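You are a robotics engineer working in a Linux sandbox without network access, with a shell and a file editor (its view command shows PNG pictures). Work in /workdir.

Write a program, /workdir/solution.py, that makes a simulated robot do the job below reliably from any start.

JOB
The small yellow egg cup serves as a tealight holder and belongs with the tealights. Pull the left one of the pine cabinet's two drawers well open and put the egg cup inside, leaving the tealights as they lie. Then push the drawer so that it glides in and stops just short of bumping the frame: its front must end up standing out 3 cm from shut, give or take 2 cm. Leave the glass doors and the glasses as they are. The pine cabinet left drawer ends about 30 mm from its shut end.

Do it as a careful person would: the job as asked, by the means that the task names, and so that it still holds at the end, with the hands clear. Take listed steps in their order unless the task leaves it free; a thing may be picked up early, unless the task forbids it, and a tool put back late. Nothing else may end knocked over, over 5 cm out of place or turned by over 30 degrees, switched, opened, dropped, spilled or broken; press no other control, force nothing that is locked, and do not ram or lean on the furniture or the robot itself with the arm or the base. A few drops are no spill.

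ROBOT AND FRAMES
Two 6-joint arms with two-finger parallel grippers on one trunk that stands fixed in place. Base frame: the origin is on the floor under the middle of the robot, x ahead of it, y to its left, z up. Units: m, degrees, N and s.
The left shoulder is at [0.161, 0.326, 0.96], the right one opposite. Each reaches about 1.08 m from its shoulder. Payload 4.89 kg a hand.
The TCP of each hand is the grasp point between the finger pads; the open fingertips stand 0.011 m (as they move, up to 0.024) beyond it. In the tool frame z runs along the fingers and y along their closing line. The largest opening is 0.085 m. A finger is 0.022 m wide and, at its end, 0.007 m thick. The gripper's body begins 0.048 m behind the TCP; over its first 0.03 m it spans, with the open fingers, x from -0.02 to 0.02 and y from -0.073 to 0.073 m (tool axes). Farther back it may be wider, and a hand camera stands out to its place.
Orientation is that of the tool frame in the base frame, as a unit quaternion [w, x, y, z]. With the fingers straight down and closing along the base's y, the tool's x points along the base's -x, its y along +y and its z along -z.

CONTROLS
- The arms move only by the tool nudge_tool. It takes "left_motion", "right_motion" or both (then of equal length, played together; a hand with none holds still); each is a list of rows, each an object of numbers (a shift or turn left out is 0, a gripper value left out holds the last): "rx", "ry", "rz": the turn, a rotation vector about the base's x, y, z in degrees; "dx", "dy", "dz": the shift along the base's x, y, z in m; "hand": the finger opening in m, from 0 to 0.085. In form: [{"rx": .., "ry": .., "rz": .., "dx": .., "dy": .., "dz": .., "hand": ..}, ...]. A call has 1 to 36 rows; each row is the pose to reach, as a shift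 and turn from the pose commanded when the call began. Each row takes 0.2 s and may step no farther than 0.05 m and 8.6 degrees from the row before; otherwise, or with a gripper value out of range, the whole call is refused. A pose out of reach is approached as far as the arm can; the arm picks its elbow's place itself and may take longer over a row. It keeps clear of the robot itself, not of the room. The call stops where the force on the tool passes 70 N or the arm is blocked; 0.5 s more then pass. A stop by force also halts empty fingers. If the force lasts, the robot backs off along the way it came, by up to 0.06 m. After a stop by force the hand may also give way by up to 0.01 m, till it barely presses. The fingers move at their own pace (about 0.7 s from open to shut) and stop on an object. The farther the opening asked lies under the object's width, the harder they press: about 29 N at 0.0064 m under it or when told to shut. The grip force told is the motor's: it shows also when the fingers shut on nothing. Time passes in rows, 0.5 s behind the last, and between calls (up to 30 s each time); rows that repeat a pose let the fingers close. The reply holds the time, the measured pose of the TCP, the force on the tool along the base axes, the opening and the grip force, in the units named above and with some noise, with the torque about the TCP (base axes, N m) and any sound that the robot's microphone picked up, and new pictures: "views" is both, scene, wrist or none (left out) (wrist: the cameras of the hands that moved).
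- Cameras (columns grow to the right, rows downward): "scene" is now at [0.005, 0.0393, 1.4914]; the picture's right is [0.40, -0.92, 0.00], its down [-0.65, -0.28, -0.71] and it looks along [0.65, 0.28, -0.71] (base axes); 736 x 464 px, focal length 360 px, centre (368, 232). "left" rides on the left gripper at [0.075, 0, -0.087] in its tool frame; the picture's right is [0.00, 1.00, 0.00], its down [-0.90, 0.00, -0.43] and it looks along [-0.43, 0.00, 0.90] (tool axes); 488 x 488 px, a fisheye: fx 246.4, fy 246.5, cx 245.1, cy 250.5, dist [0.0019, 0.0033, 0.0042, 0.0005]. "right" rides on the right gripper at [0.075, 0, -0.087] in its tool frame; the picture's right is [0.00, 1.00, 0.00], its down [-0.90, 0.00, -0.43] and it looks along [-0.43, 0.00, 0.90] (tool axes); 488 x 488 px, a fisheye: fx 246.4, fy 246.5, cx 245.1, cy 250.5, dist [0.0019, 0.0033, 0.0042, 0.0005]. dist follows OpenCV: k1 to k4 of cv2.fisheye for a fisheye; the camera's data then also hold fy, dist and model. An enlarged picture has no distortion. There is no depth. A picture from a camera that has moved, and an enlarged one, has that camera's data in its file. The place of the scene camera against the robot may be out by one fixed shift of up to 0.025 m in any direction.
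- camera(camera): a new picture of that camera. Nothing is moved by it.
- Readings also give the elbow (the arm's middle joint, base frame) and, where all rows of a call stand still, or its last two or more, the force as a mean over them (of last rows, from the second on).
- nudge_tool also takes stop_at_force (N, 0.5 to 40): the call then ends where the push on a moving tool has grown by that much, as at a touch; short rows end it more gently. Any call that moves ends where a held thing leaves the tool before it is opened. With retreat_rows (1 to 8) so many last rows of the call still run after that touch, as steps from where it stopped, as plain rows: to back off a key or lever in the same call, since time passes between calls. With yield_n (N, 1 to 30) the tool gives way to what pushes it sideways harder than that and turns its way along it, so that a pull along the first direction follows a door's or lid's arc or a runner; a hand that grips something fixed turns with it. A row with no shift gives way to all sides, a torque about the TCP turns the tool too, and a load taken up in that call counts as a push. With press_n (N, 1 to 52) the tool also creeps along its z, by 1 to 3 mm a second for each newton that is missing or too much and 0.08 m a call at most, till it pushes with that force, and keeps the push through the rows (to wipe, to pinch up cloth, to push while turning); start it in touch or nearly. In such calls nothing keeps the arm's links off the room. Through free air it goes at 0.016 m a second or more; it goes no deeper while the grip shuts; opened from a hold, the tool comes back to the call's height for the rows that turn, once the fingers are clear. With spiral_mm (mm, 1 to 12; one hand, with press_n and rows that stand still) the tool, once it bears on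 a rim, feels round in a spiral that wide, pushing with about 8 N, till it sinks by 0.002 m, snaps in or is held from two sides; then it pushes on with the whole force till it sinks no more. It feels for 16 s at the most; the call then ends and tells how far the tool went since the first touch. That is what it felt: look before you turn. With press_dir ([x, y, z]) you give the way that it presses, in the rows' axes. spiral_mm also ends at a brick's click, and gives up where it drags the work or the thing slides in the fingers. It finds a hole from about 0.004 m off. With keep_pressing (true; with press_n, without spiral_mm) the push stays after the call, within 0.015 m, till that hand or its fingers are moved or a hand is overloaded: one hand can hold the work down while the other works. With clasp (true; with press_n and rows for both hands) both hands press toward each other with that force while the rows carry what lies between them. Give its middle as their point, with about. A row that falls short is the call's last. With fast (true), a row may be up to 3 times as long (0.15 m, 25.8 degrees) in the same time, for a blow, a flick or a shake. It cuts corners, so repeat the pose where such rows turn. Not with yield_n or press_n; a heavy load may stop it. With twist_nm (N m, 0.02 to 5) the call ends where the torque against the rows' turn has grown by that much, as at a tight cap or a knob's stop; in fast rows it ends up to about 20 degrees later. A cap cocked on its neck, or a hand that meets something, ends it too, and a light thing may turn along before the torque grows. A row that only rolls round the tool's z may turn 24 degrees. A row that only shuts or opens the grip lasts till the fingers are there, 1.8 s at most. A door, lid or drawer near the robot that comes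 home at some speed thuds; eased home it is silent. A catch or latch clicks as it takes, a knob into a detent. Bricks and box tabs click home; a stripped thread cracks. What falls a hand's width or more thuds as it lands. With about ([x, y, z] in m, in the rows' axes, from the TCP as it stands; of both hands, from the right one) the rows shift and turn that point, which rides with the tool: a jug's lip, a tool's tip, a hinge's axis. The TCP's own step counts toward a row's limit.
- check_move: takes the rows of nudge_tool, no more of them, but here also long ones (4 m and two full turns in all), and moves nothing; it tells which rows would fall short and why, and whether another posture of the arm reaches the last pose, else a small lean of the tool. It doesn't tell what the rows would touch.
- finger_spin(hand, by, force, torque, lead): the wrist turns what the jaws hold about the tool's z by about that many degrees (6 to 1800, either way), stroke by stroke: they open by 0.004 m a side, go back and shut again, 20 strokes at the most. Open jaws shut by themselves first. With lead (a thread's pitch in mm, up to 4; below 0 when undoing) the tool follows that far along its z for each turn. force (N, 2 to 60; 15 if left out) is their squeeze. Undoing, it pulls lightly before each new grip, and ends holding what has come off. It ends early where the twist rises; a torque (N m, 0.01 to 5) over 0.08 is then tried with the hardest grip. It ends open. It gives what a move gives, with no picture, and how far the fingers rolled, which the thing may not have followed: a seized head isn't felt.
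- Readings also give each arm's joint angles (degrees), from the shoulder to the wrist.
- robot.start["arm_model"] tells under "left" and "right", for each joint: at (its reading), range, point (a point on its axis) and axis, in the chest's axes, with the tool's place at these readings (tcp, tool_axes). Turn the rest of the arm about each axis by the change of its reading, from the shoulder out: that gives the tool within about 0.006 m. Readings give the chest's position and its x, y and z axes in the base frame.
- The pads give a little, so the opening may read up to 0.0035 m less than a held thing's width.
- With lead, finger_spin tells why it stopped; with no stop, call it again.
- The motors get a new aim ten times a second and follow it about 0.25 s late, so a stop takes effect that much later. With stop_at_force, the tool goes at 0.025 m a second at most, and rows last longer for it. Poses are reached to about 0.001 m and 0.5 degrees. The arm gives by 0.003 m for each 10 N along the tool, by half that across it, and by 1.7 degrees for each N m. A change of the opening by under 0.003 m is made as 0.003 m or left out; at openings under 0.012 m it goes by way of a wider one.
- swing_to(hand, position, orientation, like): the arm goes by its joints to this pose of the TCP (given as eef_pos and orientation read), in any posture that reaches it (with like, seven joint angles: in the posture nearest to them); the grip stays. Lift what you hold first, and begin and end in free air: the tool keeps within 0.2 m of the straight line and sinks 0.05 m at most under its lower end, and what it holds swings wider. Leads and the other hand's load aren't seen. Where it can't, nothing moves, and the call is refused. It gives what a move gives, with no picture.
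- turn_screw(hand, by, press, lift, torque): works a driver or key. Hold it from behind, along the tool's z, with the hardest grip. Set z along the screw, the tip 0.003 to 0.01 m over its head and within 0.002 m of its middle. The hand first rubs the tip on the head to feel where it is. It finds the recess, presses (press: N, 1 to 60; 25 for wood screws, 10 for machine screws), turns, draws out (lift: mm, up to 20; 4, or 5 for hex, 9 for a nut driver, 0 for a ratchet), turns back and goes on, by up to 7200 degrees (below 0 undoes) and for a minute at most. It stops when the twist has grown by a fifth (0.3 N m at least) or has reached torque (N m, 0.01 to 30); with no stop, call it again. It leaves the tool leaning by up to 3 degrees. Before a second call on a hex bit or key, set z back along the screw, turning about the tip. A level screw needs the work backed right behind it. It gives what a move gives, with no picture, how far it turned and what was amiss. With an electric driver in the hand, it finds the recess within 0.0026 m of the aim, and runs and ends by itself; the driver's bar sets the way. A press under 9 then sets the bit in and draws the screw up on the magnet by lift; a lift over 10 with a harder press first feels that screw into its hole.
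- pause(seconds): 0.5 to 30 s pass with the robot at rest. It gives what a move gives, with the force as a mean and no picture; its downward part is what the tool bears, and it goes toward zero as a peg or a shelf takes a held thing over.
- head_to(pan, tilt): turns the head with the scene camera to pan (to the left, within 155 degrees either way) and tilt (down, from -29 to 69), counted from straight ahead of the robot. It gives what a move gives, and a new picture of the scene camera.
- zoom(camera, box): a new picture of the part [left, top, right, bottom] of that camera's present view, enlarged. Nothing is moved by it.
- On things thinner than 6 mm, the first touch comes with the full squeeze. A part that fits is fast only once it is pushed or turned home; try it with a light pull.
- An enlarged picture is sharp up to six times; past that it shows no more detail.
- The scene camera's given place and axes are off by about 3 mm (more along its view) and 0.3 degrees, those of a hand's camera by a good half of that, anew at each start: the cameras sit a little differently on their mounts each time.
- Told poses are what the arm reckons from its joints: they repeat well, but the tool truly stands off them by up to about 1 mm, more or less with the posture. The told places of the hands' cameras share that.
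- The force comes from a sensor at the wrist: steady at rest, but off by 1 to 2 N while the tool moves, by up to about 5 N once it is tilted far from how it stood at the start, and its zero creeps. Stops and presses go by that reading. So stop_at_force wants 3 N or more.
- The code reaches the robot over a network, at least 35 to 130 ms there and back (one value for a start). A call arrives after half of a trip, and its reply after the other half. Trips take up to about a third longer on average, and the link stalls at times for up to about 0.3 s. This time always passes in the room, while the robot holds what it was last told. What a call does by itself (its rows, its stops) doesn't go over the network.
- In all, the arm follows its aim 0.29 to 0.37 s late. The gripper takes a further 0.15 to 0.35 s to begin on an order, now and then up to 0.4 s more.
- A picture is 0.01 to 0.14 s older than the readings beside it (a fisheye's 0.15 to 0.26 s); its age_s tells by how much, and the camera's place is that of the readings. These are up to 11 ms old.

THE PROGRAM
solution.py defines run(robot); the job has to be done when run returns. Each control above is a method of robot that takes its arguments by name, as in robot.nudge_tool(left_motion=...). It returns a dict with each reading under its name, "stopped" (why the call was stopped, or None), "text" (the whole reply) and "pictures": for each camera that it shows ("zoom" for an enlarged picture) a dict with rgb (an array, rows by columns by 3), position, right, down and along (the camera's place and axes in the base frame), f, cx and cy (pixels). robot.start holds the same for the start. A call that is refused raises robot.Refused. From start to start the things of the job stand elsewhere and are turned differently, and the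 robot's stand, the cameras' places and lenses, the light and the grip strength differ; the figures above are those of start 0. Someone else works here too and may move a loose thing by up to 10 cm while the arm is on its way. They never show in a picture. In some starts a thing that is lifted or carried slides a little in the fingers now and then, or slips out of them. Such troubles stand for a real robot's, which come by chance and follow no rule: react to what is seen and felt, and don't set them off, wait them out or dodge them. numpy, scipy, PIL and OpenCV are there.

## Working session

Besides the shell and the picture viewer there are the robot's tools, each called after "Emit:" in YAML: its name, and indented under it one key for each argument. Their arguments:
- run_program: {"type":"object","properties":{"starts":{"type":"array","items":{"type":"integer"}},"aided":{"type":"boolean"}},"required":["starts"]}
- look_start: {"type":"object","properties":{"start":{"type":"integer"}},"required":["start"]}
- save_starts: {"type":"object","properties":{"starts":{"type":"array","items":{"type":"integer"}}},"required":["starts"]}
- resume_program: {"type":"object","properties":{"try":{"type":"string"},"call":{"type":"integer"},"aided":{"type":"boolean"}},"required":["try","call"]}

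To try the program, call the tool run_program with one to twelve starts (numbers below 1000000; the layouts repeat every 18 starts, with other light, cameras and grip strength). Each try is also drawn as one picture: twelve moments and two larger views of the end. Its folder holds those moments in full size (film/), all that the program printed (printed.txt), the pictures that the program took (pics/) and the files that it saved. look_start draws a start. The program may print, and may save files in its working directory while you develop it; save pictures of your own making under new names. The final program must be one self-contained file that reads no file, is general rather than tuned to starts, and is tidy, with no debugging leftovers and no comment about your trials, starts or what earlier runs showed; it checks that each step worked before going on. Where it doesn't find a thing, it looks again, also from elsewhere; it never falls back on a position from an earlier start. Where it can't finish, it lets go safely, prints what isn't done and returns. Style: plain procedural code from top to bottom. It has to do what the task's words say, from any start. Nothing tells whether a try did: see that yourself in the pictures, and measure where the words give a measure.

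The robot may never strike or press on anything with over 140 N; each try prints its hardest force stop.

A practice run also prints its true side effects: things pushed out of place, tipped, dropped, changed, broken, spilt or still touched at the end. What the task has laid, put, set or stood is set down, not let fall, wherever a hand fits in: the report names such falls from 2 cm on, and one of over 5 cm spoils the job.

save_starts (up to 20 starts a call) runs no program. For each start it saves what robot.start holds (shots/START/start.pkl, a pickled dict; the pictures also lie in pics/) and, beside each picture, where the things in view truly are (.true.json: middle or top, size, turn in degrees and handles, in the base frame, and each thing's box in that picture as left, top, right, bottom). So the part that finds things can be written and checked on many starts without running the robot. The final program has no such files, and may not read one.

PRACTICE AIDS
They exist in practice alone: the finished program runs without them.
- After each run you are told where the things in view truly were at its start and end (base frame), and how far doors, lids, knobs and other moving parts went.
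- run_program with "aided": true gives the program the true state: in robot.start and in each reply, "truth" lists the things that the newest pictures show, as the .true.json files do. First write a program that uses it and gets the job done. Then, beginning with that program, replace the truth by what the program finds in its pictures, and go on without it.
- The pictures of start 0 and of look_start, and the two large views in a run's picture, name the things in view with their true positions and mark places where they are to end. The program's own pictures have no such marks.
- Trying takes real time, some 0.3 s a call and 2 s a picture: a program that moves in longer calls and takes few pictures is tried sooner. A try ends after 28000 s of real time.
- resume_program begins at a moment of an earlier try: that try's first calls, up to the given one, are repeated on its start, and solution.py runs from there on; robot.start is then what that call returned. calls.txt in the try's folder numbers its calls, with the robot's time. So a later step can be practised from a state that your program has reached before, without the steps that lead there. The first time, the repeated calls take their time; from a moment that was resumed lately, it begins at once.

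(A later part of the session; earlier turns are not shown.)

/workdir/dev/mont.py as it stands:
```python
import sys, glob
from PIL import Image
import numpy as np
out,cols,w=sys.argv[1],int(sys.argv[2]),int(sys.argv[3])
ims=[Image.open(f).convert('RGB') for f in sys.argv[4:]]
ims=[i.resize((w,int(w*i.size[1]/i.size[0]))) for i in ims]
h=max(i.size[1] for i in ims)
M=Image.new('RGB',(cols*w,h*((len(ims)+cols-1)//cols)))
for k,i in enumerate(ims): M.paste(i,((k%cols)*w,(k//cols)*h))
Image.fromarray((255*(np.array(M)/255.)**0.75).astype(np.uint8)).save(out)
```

Emit:
run_program:
  starts: [1017,1018,1019,1020,1021,1022,1023,1024,1025]

```text
start 1017: the program ran to its end; ended at 135 s after 52 calls; force stops 0; side effects: none; picture: runs/020_start1017/film.png
truly, at the start (base frame, m): pine cabinet left drawer middle [0.811, -0.119, 0.851], slid to 0.0 (shut 0.0, open 0.215); egg cup middle [0.892, -0.188, 0.981], turned -17.0 degrees; tumbler middle [0.531, -0.4, 1.265], turned -142.0 degrees; tumbler middle [0.467, -0.463, 1.265], turned -130.0 degrees; pine cabinet right glass door middle [0.466, -0.338, 1.476], turned to 0.0 degrees (shut 0.0, open 92.0); wine glass middle [0.591, -0.425, 1.055], turned -133.0 degrees; tumbler middle [0.719, -0.212, 1.265], turned -133.0 degrees; wine glass middle [0.521, -0.494, 1.055], turned -129.0 degrees; wine glass middle [0.661, -0.355, 1.055], turned -131.0 degrees; pine cabinet left glass door middle [0.736, 0.222, 1.476], turned to 90.0 degrees (shut 0.0, open 92.0); tumbler middle [0.782, -0.15, 1.265], turned -115.0 degrees
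truly, at the end (base frame, m): pine cabinet left drawer middle [0.789, -0.097, 0.851], slid to 0.0311 (shut 0.0, open 0.215); egg cup middle [0.792, -0.196, 0.838], turned -31.0 degrees; pine cabinet left drawer inside top [0.834, -0.143, 0.817], turned -135.0 degrees; tealight middle [0.811, -0.121, 0.825], turned -121.0 degrees; tealight middle [0.9, -0.033, 0.825], turned -129.0 degrees; pine cabinet right glass door middle [0.466, -0.338, 1.476], turned to 0.0 degrees (shut 0.0, open 92.0); wine glass middle [0.661, -0.355, 1.055], turned -131.0 degrees; pine cabinet right drawer middle [0.529, -0.402, 0.851], slid to 0.0 (shut 0.0, open 0.215); tumbler middle [0.782, -0.15, 1.265], turned -115.0 degrees; tumbler middle [0.719, -0.212, 1.265], turned -133.0 degrees
truly, parts that move: pine cabinet left drawer slides from 0 (shut) to 215 (open) mm: 0 at the start, 0 to 203.5 on the way, 31.1 at the end; pine cabinet right glass door turns from 0 (shut) to 92 (open) degrees: 0 at the start, 0 to 0 on the way, 0 at the end; pine cabinet left glass door turns from 0 (shut) to 92 (open) degrees: 90 at the start, 90 to 90 on the way, 90 at the end; pine cabinet right drawer slides from 0 (shut) to 215 (open) mm: 0 at the start, 0 to 0 on the way, 0 at the end; pine cabinet left lower door turns from 0 (shut) to 92 (open) degrees: 0 at the start, 0 to 0 on the way, 0 at the end

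start 1018: the program ran to its end; ended at 114 s after 49 calls; force stops 0; side effects: none; picture: runs/020_start1018/film.png
truly, at the start (base frame, m): pine cabinet left drawer middle [0.811, -0.119, 0.851], slid to 0.0 (shut 0.0, open 0.215); egg cup middle [0.894, -0.204, 0.981], turned 74.0 degrees; tumbler middle [0.531, -0.4, 1.265], turned -142.0 degrees; pine cabinet right glass door middle [0.466, -0.339, 1.476], turned to 0.0 degrees (shut 0.0, open 92.0); tumbler middle [0.467, -0.463, 1.265], turned -130.0 degrees; tumbler middle [0.656, -0.275, 1.265], turned -150.0 degrees; pine cabinet left glass door middle [0.737, 0.222, 1.476], turned to 90.0 degrees (shut 0.0, open 92.0); tumbler middle [0.719, -0.212, 1.265], turned -133.0 degrees; wine glass middle [0.607, -0.442, 1.055], turned -133.0 degrees; wine glass middle [0.537, -0.511, 1.055], turned -129.0 degrees; wine glass middle [0.677, -0.371, 1.055], turned -131.0 degrees; fridge magnet middle [0.894, 0.45, 0.93], turned -135.0 degrees; tumbler middle [0.904, -0.024, 1.265], turned -150.0 degrees; tumbler middle [0.841, -0.087, 1.265], turned -139.0 degrees
truly, at the end (base frame, m): pine cabinet left drawer middle [0.79, -0.098, 0.851], slid to 0.0304 (shut 0.0, open 0.215); egg cup middle [0.793, -0.197, 0.838], turned 39.0 degrees; pine cabinet left drawer inside top [0.835, -0.144, 0.817], turned -135.0 degrees; tealight middle [0.812, -0.122, 0.825], turned -121.0 degrees; tealight middle [0.854, -0.076, 0.825], turned -134.0 degrees; tealight middle [0.901, -0.034, 0.825], turned -129.0 degrees; pine cabinet right glass door middle [0.466, -0.339, 1.476], turned to 0.0 degrees (shut 0.0, open 92.0); pine cabinet right drawer middle [0.529, -0.402, 0.851], slid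 to 0.0 (shut 0.0, open 0.215); wine glass middle [0.677, -0.371, 1.055], turned -131.0 degrees; tumbler middle [0.781, -0.15, 1.265], turned -115.0 degrees; tumbler middle [0.719, -0.212, 1.265], turned -133.0 degrees
truly, parts that move: pine cabinet left drawer slides from 0 (shut) to 215 (open) mm: 0 at the start, 0 to 204.1 on the way, 30.4 at the end; pine cabinet right glass door turns from 0 (shut) to 92 (open) degrees: 0 at the start, 0 to 0 on the way, 0 at the end; pine cabinet left glass door turns from 0 (shut) to 92 (open) degrees: 90 at the start, 90 to 90 on the way, 90 at the end; pine cabinet right drawer slides from 0 (shut) to 215 (open) mm: 0 at the start, 0 to 0 on the way, 0 at the end; pine cabinet left lower door turns from 0 (shut) to 92 (open) degrees: 0 at the start, 0 to 0 on the way, 0 at the end

start 1019: the program ran to its end; ended at 92 s after 37 calls; force stops 0; side effects: none; picture: runs/020_start1019/film.png
truly, at the start (base frame, m): pine cabinet left drawer middle [0.846, -0.084, 0.851], slid to 0.0 (shut 0.0, open 0.215); egg cup middle [0.846, -0.021, 0.981], turned 141.0 degrees; tumbler middle [0.566, -0.364, 1.265], turned -142.0 degrees; tumbler middle [0.627, -0.3, 1.265], turned -132.0 degrees; pine cabinet right glass door middle [0.501, -0.303, 1.476], turned to 0.0 degrees (shut 0.0, open 92.0); tumbler middle [0.502, -0.427, 1.265], turned -130.0 degrees; tumbler middle [0.754, -0.177, 1.265], turned -133.0 degrees
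truly, at the end (base frame, m): pine cabinet left drawer middle [0.825, -0.062, 0.851], slid to 0.0306 (shut 0.0, open 0.215); egg cup middle [0.818, -0.158, 0.838], turned 94.0 degrees; pine cabinet left drawer inside top [0.87, -0.108, 0.817], turned -135.0 degrees; tealight middle [0.847, -0.087, 0.825], turned -121.0 degrees; tealight middle [0.889, -0.041, 0.825], turned -134.0 degrees; tealight middle [0.936, 0.002, 0.825], turned -129.0 degrees; pine cabinet right drawer middle [0.564, -0.367, 0.851], slid to 0.0 (shut 0.0, open 0.215); pine cabinet right glass door middle [0.501, -0.303, 1.476], turned to 0.0 degrees (shut 0.0, open 92.0); tumbler middle [0.817, -0.115, 1.265], turned -115.0 degrees; tumbler middle [0.754, -0.177, 1.265], turned -133.0 degrees
truly, parts that move: pine cabinet left drawer slides from 0 (shut) to 215 (open) mm: 0 at the start, 0 to 203.7 on the way, 30.6 at the end; pine cabinet right glass door turns from 0 (shut) to 92 (open) degrees: 0 at the start, 0 to 0 on the way, 0 at the end; pine cabinet right drawer slides from 0 (shut) to 215 (open) mm: 0 at the start, 0 to 0 on the way, 0 at the end; pine cabinet left lower door turns from 0 (shut) to 92 (open) degrees: 0 at the start, 0 to 0 on the way, 0 at the end

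start 1020: the program ran to its end; ended at 109 s after 48 calls; force stops 0; side effects: none; picture: runs/020_start1020/film.png
truly, at the start (base frame, m): pine cabinet left drawer middle [0.846, -0.084, 0.851], slid to 0.0 (shut 0.0, open 0.215); egg cup middle [0.834, -0.107, 0.981], turned 117.0 degrees; pine cabinet right glass door middle [0.501, -0.303, 1.476], turned to 0.0 degrees (shut 0.0, open 92.0); tumbler middle [0.566, -0.364, 1.265], turned -142.0 degrees; tumbler middle [0.627, -0.3, 1.265], turned -132.0 degrees; tumbler middle [0.502, -0.427, 1.265], turned -130.0 degrees; tumbler middle [0.691, -0.239, 1.265], turned -150.0 degrees; tumbler middle [0.754, -0.177, 1.265], turned -133.0 degrees; pine cabinet left glass door middle [0.772, 0.257, 1.476], turned to 90.0 degrees (shut 0.0, open 92.0); tumbler middle [0.817, -0.115, 1.265], turned -115.0 degrees
truly, at the end (base frame, m): pine cabinet left drawer middle [0.823, -0.061, 0.851], slid to 0.0327 (shut 0.0, open 0.215); egg cup middle [0.822, -0.159, 0.838], turned 91.0 degrees; pine cabinet left drawer inside top [0.869, -0.107, 0.817], turned -135.0 degrees; tealight middle [0.846, -0.085, 0.825], turned -121.0 degrees; tealight middle [0.888, -0.039, 0.825], turned -134.0 degrees; tealight middle [0.935, 0.003, 0.825], turned -129.0 degrees; pine cabinet right drawer middle [0.564, -0.367, 0.851], slid to 0.0 (shut 0.0, open 0.215); pine cabinet right glass door middle [0.501, -0.303, 1.476], turned to 0.0 degrees (shut 0.0, open 92.0); tumbler middle [0.817, -0.115, 1.265], turned -115.0 degrees; tumbler middle [0.754, -0.177, 1.265], turned -133.0 degrees
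truly, parts that move: pine cabinet left drawer slides from 0 (shut) to 215 (open) mm: 0 at the start, 0 to 203.7 on the way, 32.7 at the end; pine cabinet right glass door turns from 0 (shut) to 92 (open) degrees: 0 at the start, 0 to 0 on the way, 0 at the end; pine cabinet left glass door turns from 0 (shut) to 92 (open) degrees: 90 at the start, 90 to 90 on the way, 90 at the end; pine cabinet right drawer slides from 0 (shut) to 215 (open) mm: 0 at the start, 0 to 0 on the way, 0 at the end; pine cabinet left lower door turns from 0 (shut) to 92 (open) degrees: 0 at the start, 0 to 0 on the way, 0 at the end

start 1021: the program ran to its end; ended at 107 s after 48 calls; force stops 0; side effects: none; picture: runs/020_start1021/film.png
truly, at the start (base frame, m): pine cabinet left drawer middle [0.846, -0.084, 0.851], slid to 0.0 (shut 0.0, open 0.215); egg cup middle [0.828, -0.117, 0.981], turned -49.0 degrees; tumbler middle [0.566, -0.364, 1.265], turned -142.0 degrees; tumbler middle [0.502, -0.427, 1.265], turned -130.0 degrees; pine cabinet right glass door middle [0.501, -0.303, 1.476], turned to 0.0 degrees (shut 0.0, open 92.0); tumbler middle [0.627, -0.3, 1.265], turned -132.0 degrees; tumbler middle [0.691, -0.239, 1.265], turned -150.0 degrees; tumbler middle [0.754, -0.177, 1.265], turned -133.0 degrees; wine glass middle [0.6, -0.502, 1.055], turned -129.0 degrees
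truly, at the end (base frame, m): pine cabinet left drawer middle [0.824, -0.061, 0.851], slid to 0.0313 (shut 0.0, open 0.215); egg cup middle [0.815, -0.157, 0.838], turned -79.0 degrees; pine cabinet left drawer inside top [0.869, -0.108, 0.817], turned -135.0 degrees; tealight middle [0.847, -0.086, 0.825], turned -121.0 degrees; tealight middle [0.888, -0.04, 0.825], turned -134.0 degrees; tealight middle [0.935, 0.002, 0.825], turned -129.0 degrees; pine cabinet right glass door middle [0.501, -0.303, 1.476], turned to 0.0 degrees (shut 0.0, open 92.0); pine cabinet right drawer middle [0.564, -0.367, 0.851], slid to 0.0 (shut 0.0, open 0.215); tumbler middle [0.817, -0.115, 1.265], turned -115.0 degrees; tumbler middle [0.754, -0.177, 1.265], turned -133.0 degrees
truly, parts that move: pine cabinet left drawer slides from 0 (shut) to 215 (open) mm: 0 at the start, 0 to 203.8 on the way, 31.3 at the end; pine cabinet right glass door turns from 0 (shut) to 92 (open) degrees: 0 at the start, 0 to 0 on the way, 0 at the end; pine cabinet right drawer slides from 0 (shut) to 215 (open) mm: 0 at the start, 0 to 0 on the way, 0 at the end; pine cabinet left lower door turns from 0 (shut) to 92 (open) degrees: 0 at the start, 0 to 0 on the way, 0 at the end

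start 1022: the program ran to its end; ended at 215 s after 69 calls; force stops 0; side effects: none; picture: runs/020_start1022/film.png
truly, at the start (base frame, m): pine cabinet left drawer middle [0.608, 0.489, 0.851], slid to 0.0 (shut 0.0, open 0.215); egg cup middle [0.647, 0.531, 0.981], turned -30.0 degrees; tumbler middle [0.608, 0.092, 1.265], turned -97.0 degrees; tumbler middle [0.608, 0.003, 1.265], turned -85.0 degrees; tumbler middle [0.606, 0.181, 1.265], turned -87.0 degrees; tumbler middle [0.609, 0.446, 1.265], turned -70.0 degrees; tumbler middle [0.606, 0.533, 1.265], turned -94.0 degrees; wine glass middle [0.663, 0.019, 1.055], turned -84.0 degrees; wine glass middle [0.663, 0.117, 1.055], turned -88.0 degrees; tumbler middle [0.609, 0.358, 1.265], turned -88.0 degrees; tumbler middle [0.608, 0.27, 1.265], turned -105.0 degrees; pine cabinet right glass door middle [0.519, 0.09, 1.476], turned to 0.0 degrees (shut 0.0, open 92.0); tumbler middle [0.606, 0.622, 1.265], turned -105.0 degrees; wine glass middle [0.662, 0.216, 1.055], turned -86.0 degrees; pine cabinet left glass door middle [0.314, 0.677, 1.476], turned to 90.0 degrees (shut 0.0, open 92.0); pine cabinet right drawer middle [0.608, 0.09, 0.851], slid to 0.0 (shut 0.0, open 0.215)
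truly, at the end (base frame, m): pine cabinet left drawer middle [0.582, 0.489, 0.851], slid to 0.0255 (shut 0.0, open 0.215); egg cup middle [0.66, 0.415, 0.838], turned -58.0 degrees; pine cabinet left drawer inside top [0.647, 0.488, 0.817], turned -90.0 degrees; tealight middle [0.551, 0.372, 0.825], turned -74.0 degrees; tealight middle [0.551, 0.434, 0.825], turned -104.0 degrees; tealight middle [0.552, 0.497, 0.825], turned -102.0 degrees; tealight middle [0.615, 0.488, 0.825], turned -76.0 degrees; tealight middle [0.613, 0.55, 0.825], turned -89.0 degrees; wine glass middle [0.662, 0.216, 1.055], turned -86.0 degrees; pine cabinet right drawer middle [0.608, 0.09, 0.851], slid to 0.0 (shut 0.0, open 0.215); tealight middle [0.616, 0.613, 0.825], turned -84.0 degrees; wine glass middle [0.663, 0.117, 1.055], turned -88.0 degrees; tumbler middle [0.609, 0.358, 1.265], turned -88.0 degrees; tumbler middle [0.608, 0.27, 1.265], turned -105.0 degrees; tumbler middle [0.609, 0.446, 1.265], turned -70.0 degrees
truly, parts that move: pine cabinet left drawer slides from 0 (shut) to 215 (open) mm: 0 at the start, 0 to 204.3 on the way, 25.5 at the end; pine cabinet right glass door turns from 0 (shut) to 92 (open) degrees: 0 at the start, 0 to 0 on the way, 0 at the end; pine cabinet left glass door turns from 0 (shut) to 92 (open) degrees: 90 at the start, 90 to 90 on the way, 90 at the end; pine cabinet right drawer slides from 0 (shut) to 215 (open) mm: 0 at the start, 0 to 0 on the way, 0 at the end; pine cabinet left lower door turns from 0 (shut) to 92 (open) degrees: 0 at the start, 0 to 0 on the way, 0 at the end

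start 1023: the program ran to its end; ended at 87 s after 36 calls; force stops 0; side effects: none; picture: runs/020_start1023/film.png
truly, at the start (base frame, m): pine cabinet left drawer middle [0.811, -0.119, 0.851], slid to 0.0 (shut 0.0, open 0.215); egg cup middle [0.779, -0.12, 0.981], turned 109.0 degrees; tumbler middle [0.531, -0.4, 1.265], turned -142.0 degrees; tumbler middle [0.592, -0.335, 1.265], turned -132.0 degrees; pine cabinet right glass door middle [0.466, -0.339, 1.476], turned to 0.0 degrees (shut 0.0, open 92.0); tumbler middle [0.467, -0.463, 1.265], turned -130.0 degrees; wine glass middle [0.574, -0.363, 1.055], turned -133.0 degrees; wine glass middle [0.503, -0.433, 1.055], turned -129.0 degrees; wine glass middle [0.643, -0.293, 1.055], turned -131.0 degrees; tumbler middle [0.719, -0.212, 1.265], turned -133.0 degrees; pine cabinet left glass door middle [0.737, 0.222, 1.476], turned to 90.0 degrees (shut 0.0, open 92.0); tumbler middle [0.781, -0.15, 1.265], turned -115.0 degrees
truly, at the end (base frame, m): pine cabinet left drawer middle [0.789, -0.097, 0.851], slid to 0.0309 (shut 0.0, open 0.215); egg cup middle [0.791, -0.198, 0.838], turned 83.0 degrees; pine cabinet left drawer inside top [0.834, -0.144, 0.817], turned -135.0 degrees; tealight middle [0.811, -0.122, 0.825], turned -121.0 degrees; tealight middle [0.853, -0.076, 0.825], turned -134.0 degrees; tealight middle [0.9, -0.034, 0.825], turned -129.0 degrees; wine glass middle [0.643, -0.293, 1.055], turned -131.0 degrees; pine cabinet right glass door middle [0.466, -0.339, 1.476], turned to 0.0 degrees (shut 0.0, open 92.0); wine glass middle [0.574, -0.363, 1.055], turned -133.0 degrees; pine cabinet right drawer middle [0.529, -0.402, 0.851], slid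 to 0.0 (shut 0.0, open 0.215); tumbler middle [0.781, -0.15, 1.265], turned -115.0 degrees; tumbler middle [0.719, -0.212, 1.265], turned -133.0 degrees
truly, parts that move: pine cabinet left drawer slides from 0 (shut) to 215 (open) mm: 0 at the start, 0 to 203.8 on the way, 30.9 at the end; pine cabinet right glass door turns from 0 (shut) to 92 (open) degrees: 0 at the start, 0 to 0 on the way, 0 at the end; pine cabinet left glass door turns from 0 (shut) to 92 (open) degrees: 90 at the start, 90 to 90 on the way, 90 at the end; pine cabinet right drawer slides from 0 (shut) to 215 (open) mm: 0 at the start, 0 to 0 on the way, 0 at the end; pine cabinet left lower door turns from 0 (shut) to 92 (open) degrees: 0 at the start, 0 to 0 on the way, 0 at the end

start 1024: the program ran to its end; ended at 121 s after 40 calls; force stops 0; side effects: none; picture: runs/020_start1024/film.png
truly, at the start (base frame, m): pine cabinet left drawer middle [0.776, -0.154, 0.851], slid to 0.0 (shut 0.0, open 0.215); egg cup middle [0.753, -0.174, 0.981], turned 27.0 degrees; tumbler middle [0.557, -0.371, 1.265], turned -132.0 degrees; tumbler middle [0.495, -0.435, 1.265], turned -142.0 degrees; tumbler middle [0.621, -0.31, 1.265], turned -150.0 degrees; wine glass middle [0.54, -0.397, 1.055], turned -133.0 degrees; tumbler middle [0.432, -0.498, 1.265], turned -130.0 degrees; pine cabinet right glass door middle [0.43, -0.374, 1.476], turned to 0.0 degrees (shut 0.0, open 92.0); wine glass middle [0.609, -0.327, 1.055], turned -131.0 degrees; wine glass middle [0.47, -0.467, 1.055], turned -129.0 degrees; tumbler middle [0.684, -0.247, 1.265], turned -133.0 degrees; pine cabinet left glass door middle [0.701, 0.186, 1.476], turned to 90.0 degrees (shut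 0.0, open 92.0); tumbler middle [0.746, -0.185, 1.265], turned -115.0 degrees
truly, at the end (base frame, m): pine cabinet left drawer middle [0.756, -0.134, 0.851], slid to 0.0281 (shut 0.0, open 0.215); egg cup middle [0.751, -0.245, 0.838], turned -4.0 degrees; pine cabinet left drawer inside top [0.801, -0.181, 0.817], turned -135.0 degrees; tealight middle [0.778, -0.159, 0.825], turned -121.0 degrees; tealight middle [0.82, -0.113, 0.825], turned -134.0 degrees; tealight middle [0.867, -0.07, 0.825], turned -129.0 degrees; wine glass middle [0.609, -0.327, 1.055], turned -131.0 degrees; pine cabinet right glass door middle [0.43, -0.374, 1.476], turned to 0.0 degrees (shut 0.0, open 92.0); wine glass middle [0.54, -0.397, 1.055], turned -133.0 degrees; pine cabinet right drawer middle [0.493, -0.437, 0.851], slid to 0.0 (shut 0.0, open 0.215); tumbler middle [0.746, -0.185, 1.265], turned -115.0 degrees; tumbler middle [0.684, -0.247, 1.265], turned -133.0 degrees
truly, parts that move: pine cabinet left drawer slides from 0 (shut) to 215 (open) mm: 0 at the start, 0 to 204 on the way, 28.1 at the end; pine cabinet right glass door turns from 0 (shut) to 92 (open) degrees: 0 at the start, 0 to 0 on the way, 0 at the end; pine cabinet left glass door turns from 0 (shut) to 92 (open) degrees: 90 at the start, 90 to 90 on the way, 90 at the end; pine cabinet right drawer slides from 0 (shut) to 215 (open) mm: 0 at the start, 0 to 0 on the way, 0 at the end; pine cabinet left lower door turns from 0 (shut) to 92 (open) degrees: 0 at the start, 0 to 0 on the way, 0 at the end

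start 1025: the program ran to its end; ended at 111 s after 49 calls; force stops 0; side effects: none; picture: runs/020_start1025/film.png
truly, at the start (base frame, m): pine cabinet left drawer middle [0.811, -0.119, 0.851], slid to 0.0 (shut 0.0, open 0.215); egg cup middle [0.832, -0.146, 0.981], turned 84.0 degrees; tumbler middle [0.592, -0.335, 1.265], turned -132.0 degrees; tumbler middle [0.467, -0.463, 1.265], turned -130.0 degrees; pine cabinet left glass door middle [0.736, 0.222, 1.476], turned to 90.0 degrees (shut 0.0, open 92.0); wine glass middle [0.586, -0.42, 1.055], turned -133.0 degrees; wine glass middle [0.655, -0.349, 1.055], turned -131.0 degrees; wine glass middle [0.516, -0.488, 1.055], turned -129.0 degrees; pine cabinet right glass door middle [0.466, -0.338, 1.476], turned to 0.0 degrees (shut 0.0, open 92.0); tumbler middle [0.719, -0.212, 1.265], turned -133.0 degrees; pine cabinet right drawer middle [0.529, -0.402, 0.851], slid to 0.0 (shut 0.0, open 0.215); tumbler middle [0.782, -0.15, 1.265], turned -115.0 degrees; fridge magnet middle [0.893, 0.45, 0.93], turned -135.0 degrees
truly, at the end (base frame, m): pine cabinet left drawer middle [0.79, -0.097, 0.851], slid to 0.0304 (shut 0.0, open 0.215); egg cup middle [0.793, -0.196, 0.838], turned 51.0 degrees; pine cabinet left drawer inside top [0.835, -0.144, 0.817], turned -135.0 degrees; tealight middle [0.812, -0.122, 0.825], turned -121.0 degrees; tealight middle [0.901, -0.033, 0.825], turned -129.0 degrees; pine cabinet right glass door middle [0.466, -0.338, 1.476], turned to 0.0 degrees (shut 0.0, open 92.0); wine glass middle [0.655, -0.349, 1.055], turned -131.0 degrees; pine cabinet right drawer middle [0.529, -0.402, 0.851], slid to 0.0 (shut 0.0, open 0.215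); tumbler middle [0.782, -0.15, 1.265], turned -115.0 degrees; tumbler middle [0.719, -0.212, 1.265], turned -133.0 degrees
truly, parts that move: pine cabinet left drawer slides from 0 (shut) to 215 (open) mm: 0 at the start, 0 to 203.5 on the way, 30.4 at the end; pine cabinet left glass door turns from 0 (shut) to 92 (open) degrees: 90 at the start, 90 to 90 on the way, 90 at the end; pine cabinet right glass door turns from 0 (shut) to 92 (open) degrees: 0 at the start, 0 to 0 on the way, 0 at the end; pine cabinet right drawer slides from 0 (shut) to 215 (open) mm: 0 at the start, 0 to 0 on the way, 0 at the end; pine cabinet left lower door turns from 0 (shut) to 92 (open) degrees: 0 at the start, 0 to 0 on the way, 0 at the end
```

```bash
cd /workdir; cat runs/019_*/printed.txt runs/020_*/printed.txt | wc -c; f=""; for d in runs/019_* runs/020_*; do n=$(ls $d/pics/*.png | grep -v 000_ | tail -2 | head -1); f="$f $n"; done; python3 dev/mont.py /tmp/m.png 6 230 $f; md5sum solution.py; grep -nE "open\(|import |truth|pickle|start [0-9]|trial" solution.py
```

```text
0
14836760e99de4ce68089e550ceb8bf6  solution.py
7:import cv2
8:import numpy as np
9:from scipy.spatial.transform import Rotation, Slerp
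```

View /tmp/m.png

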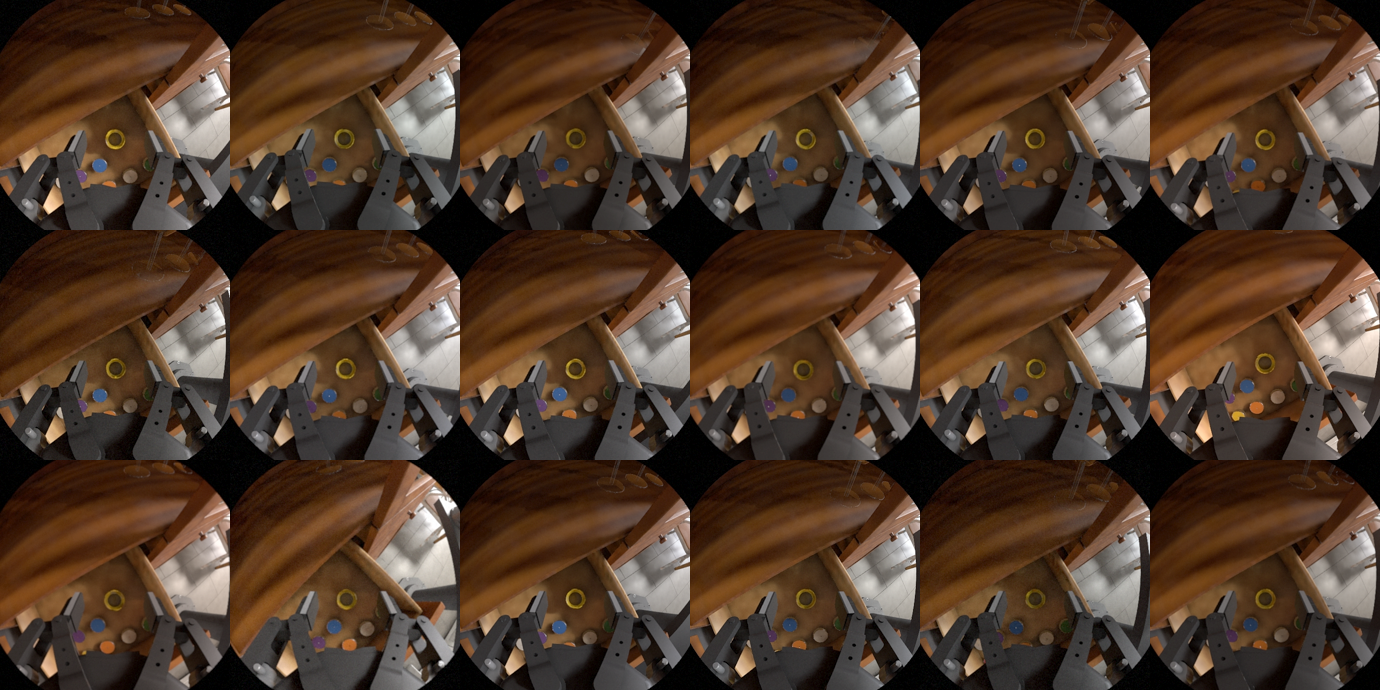

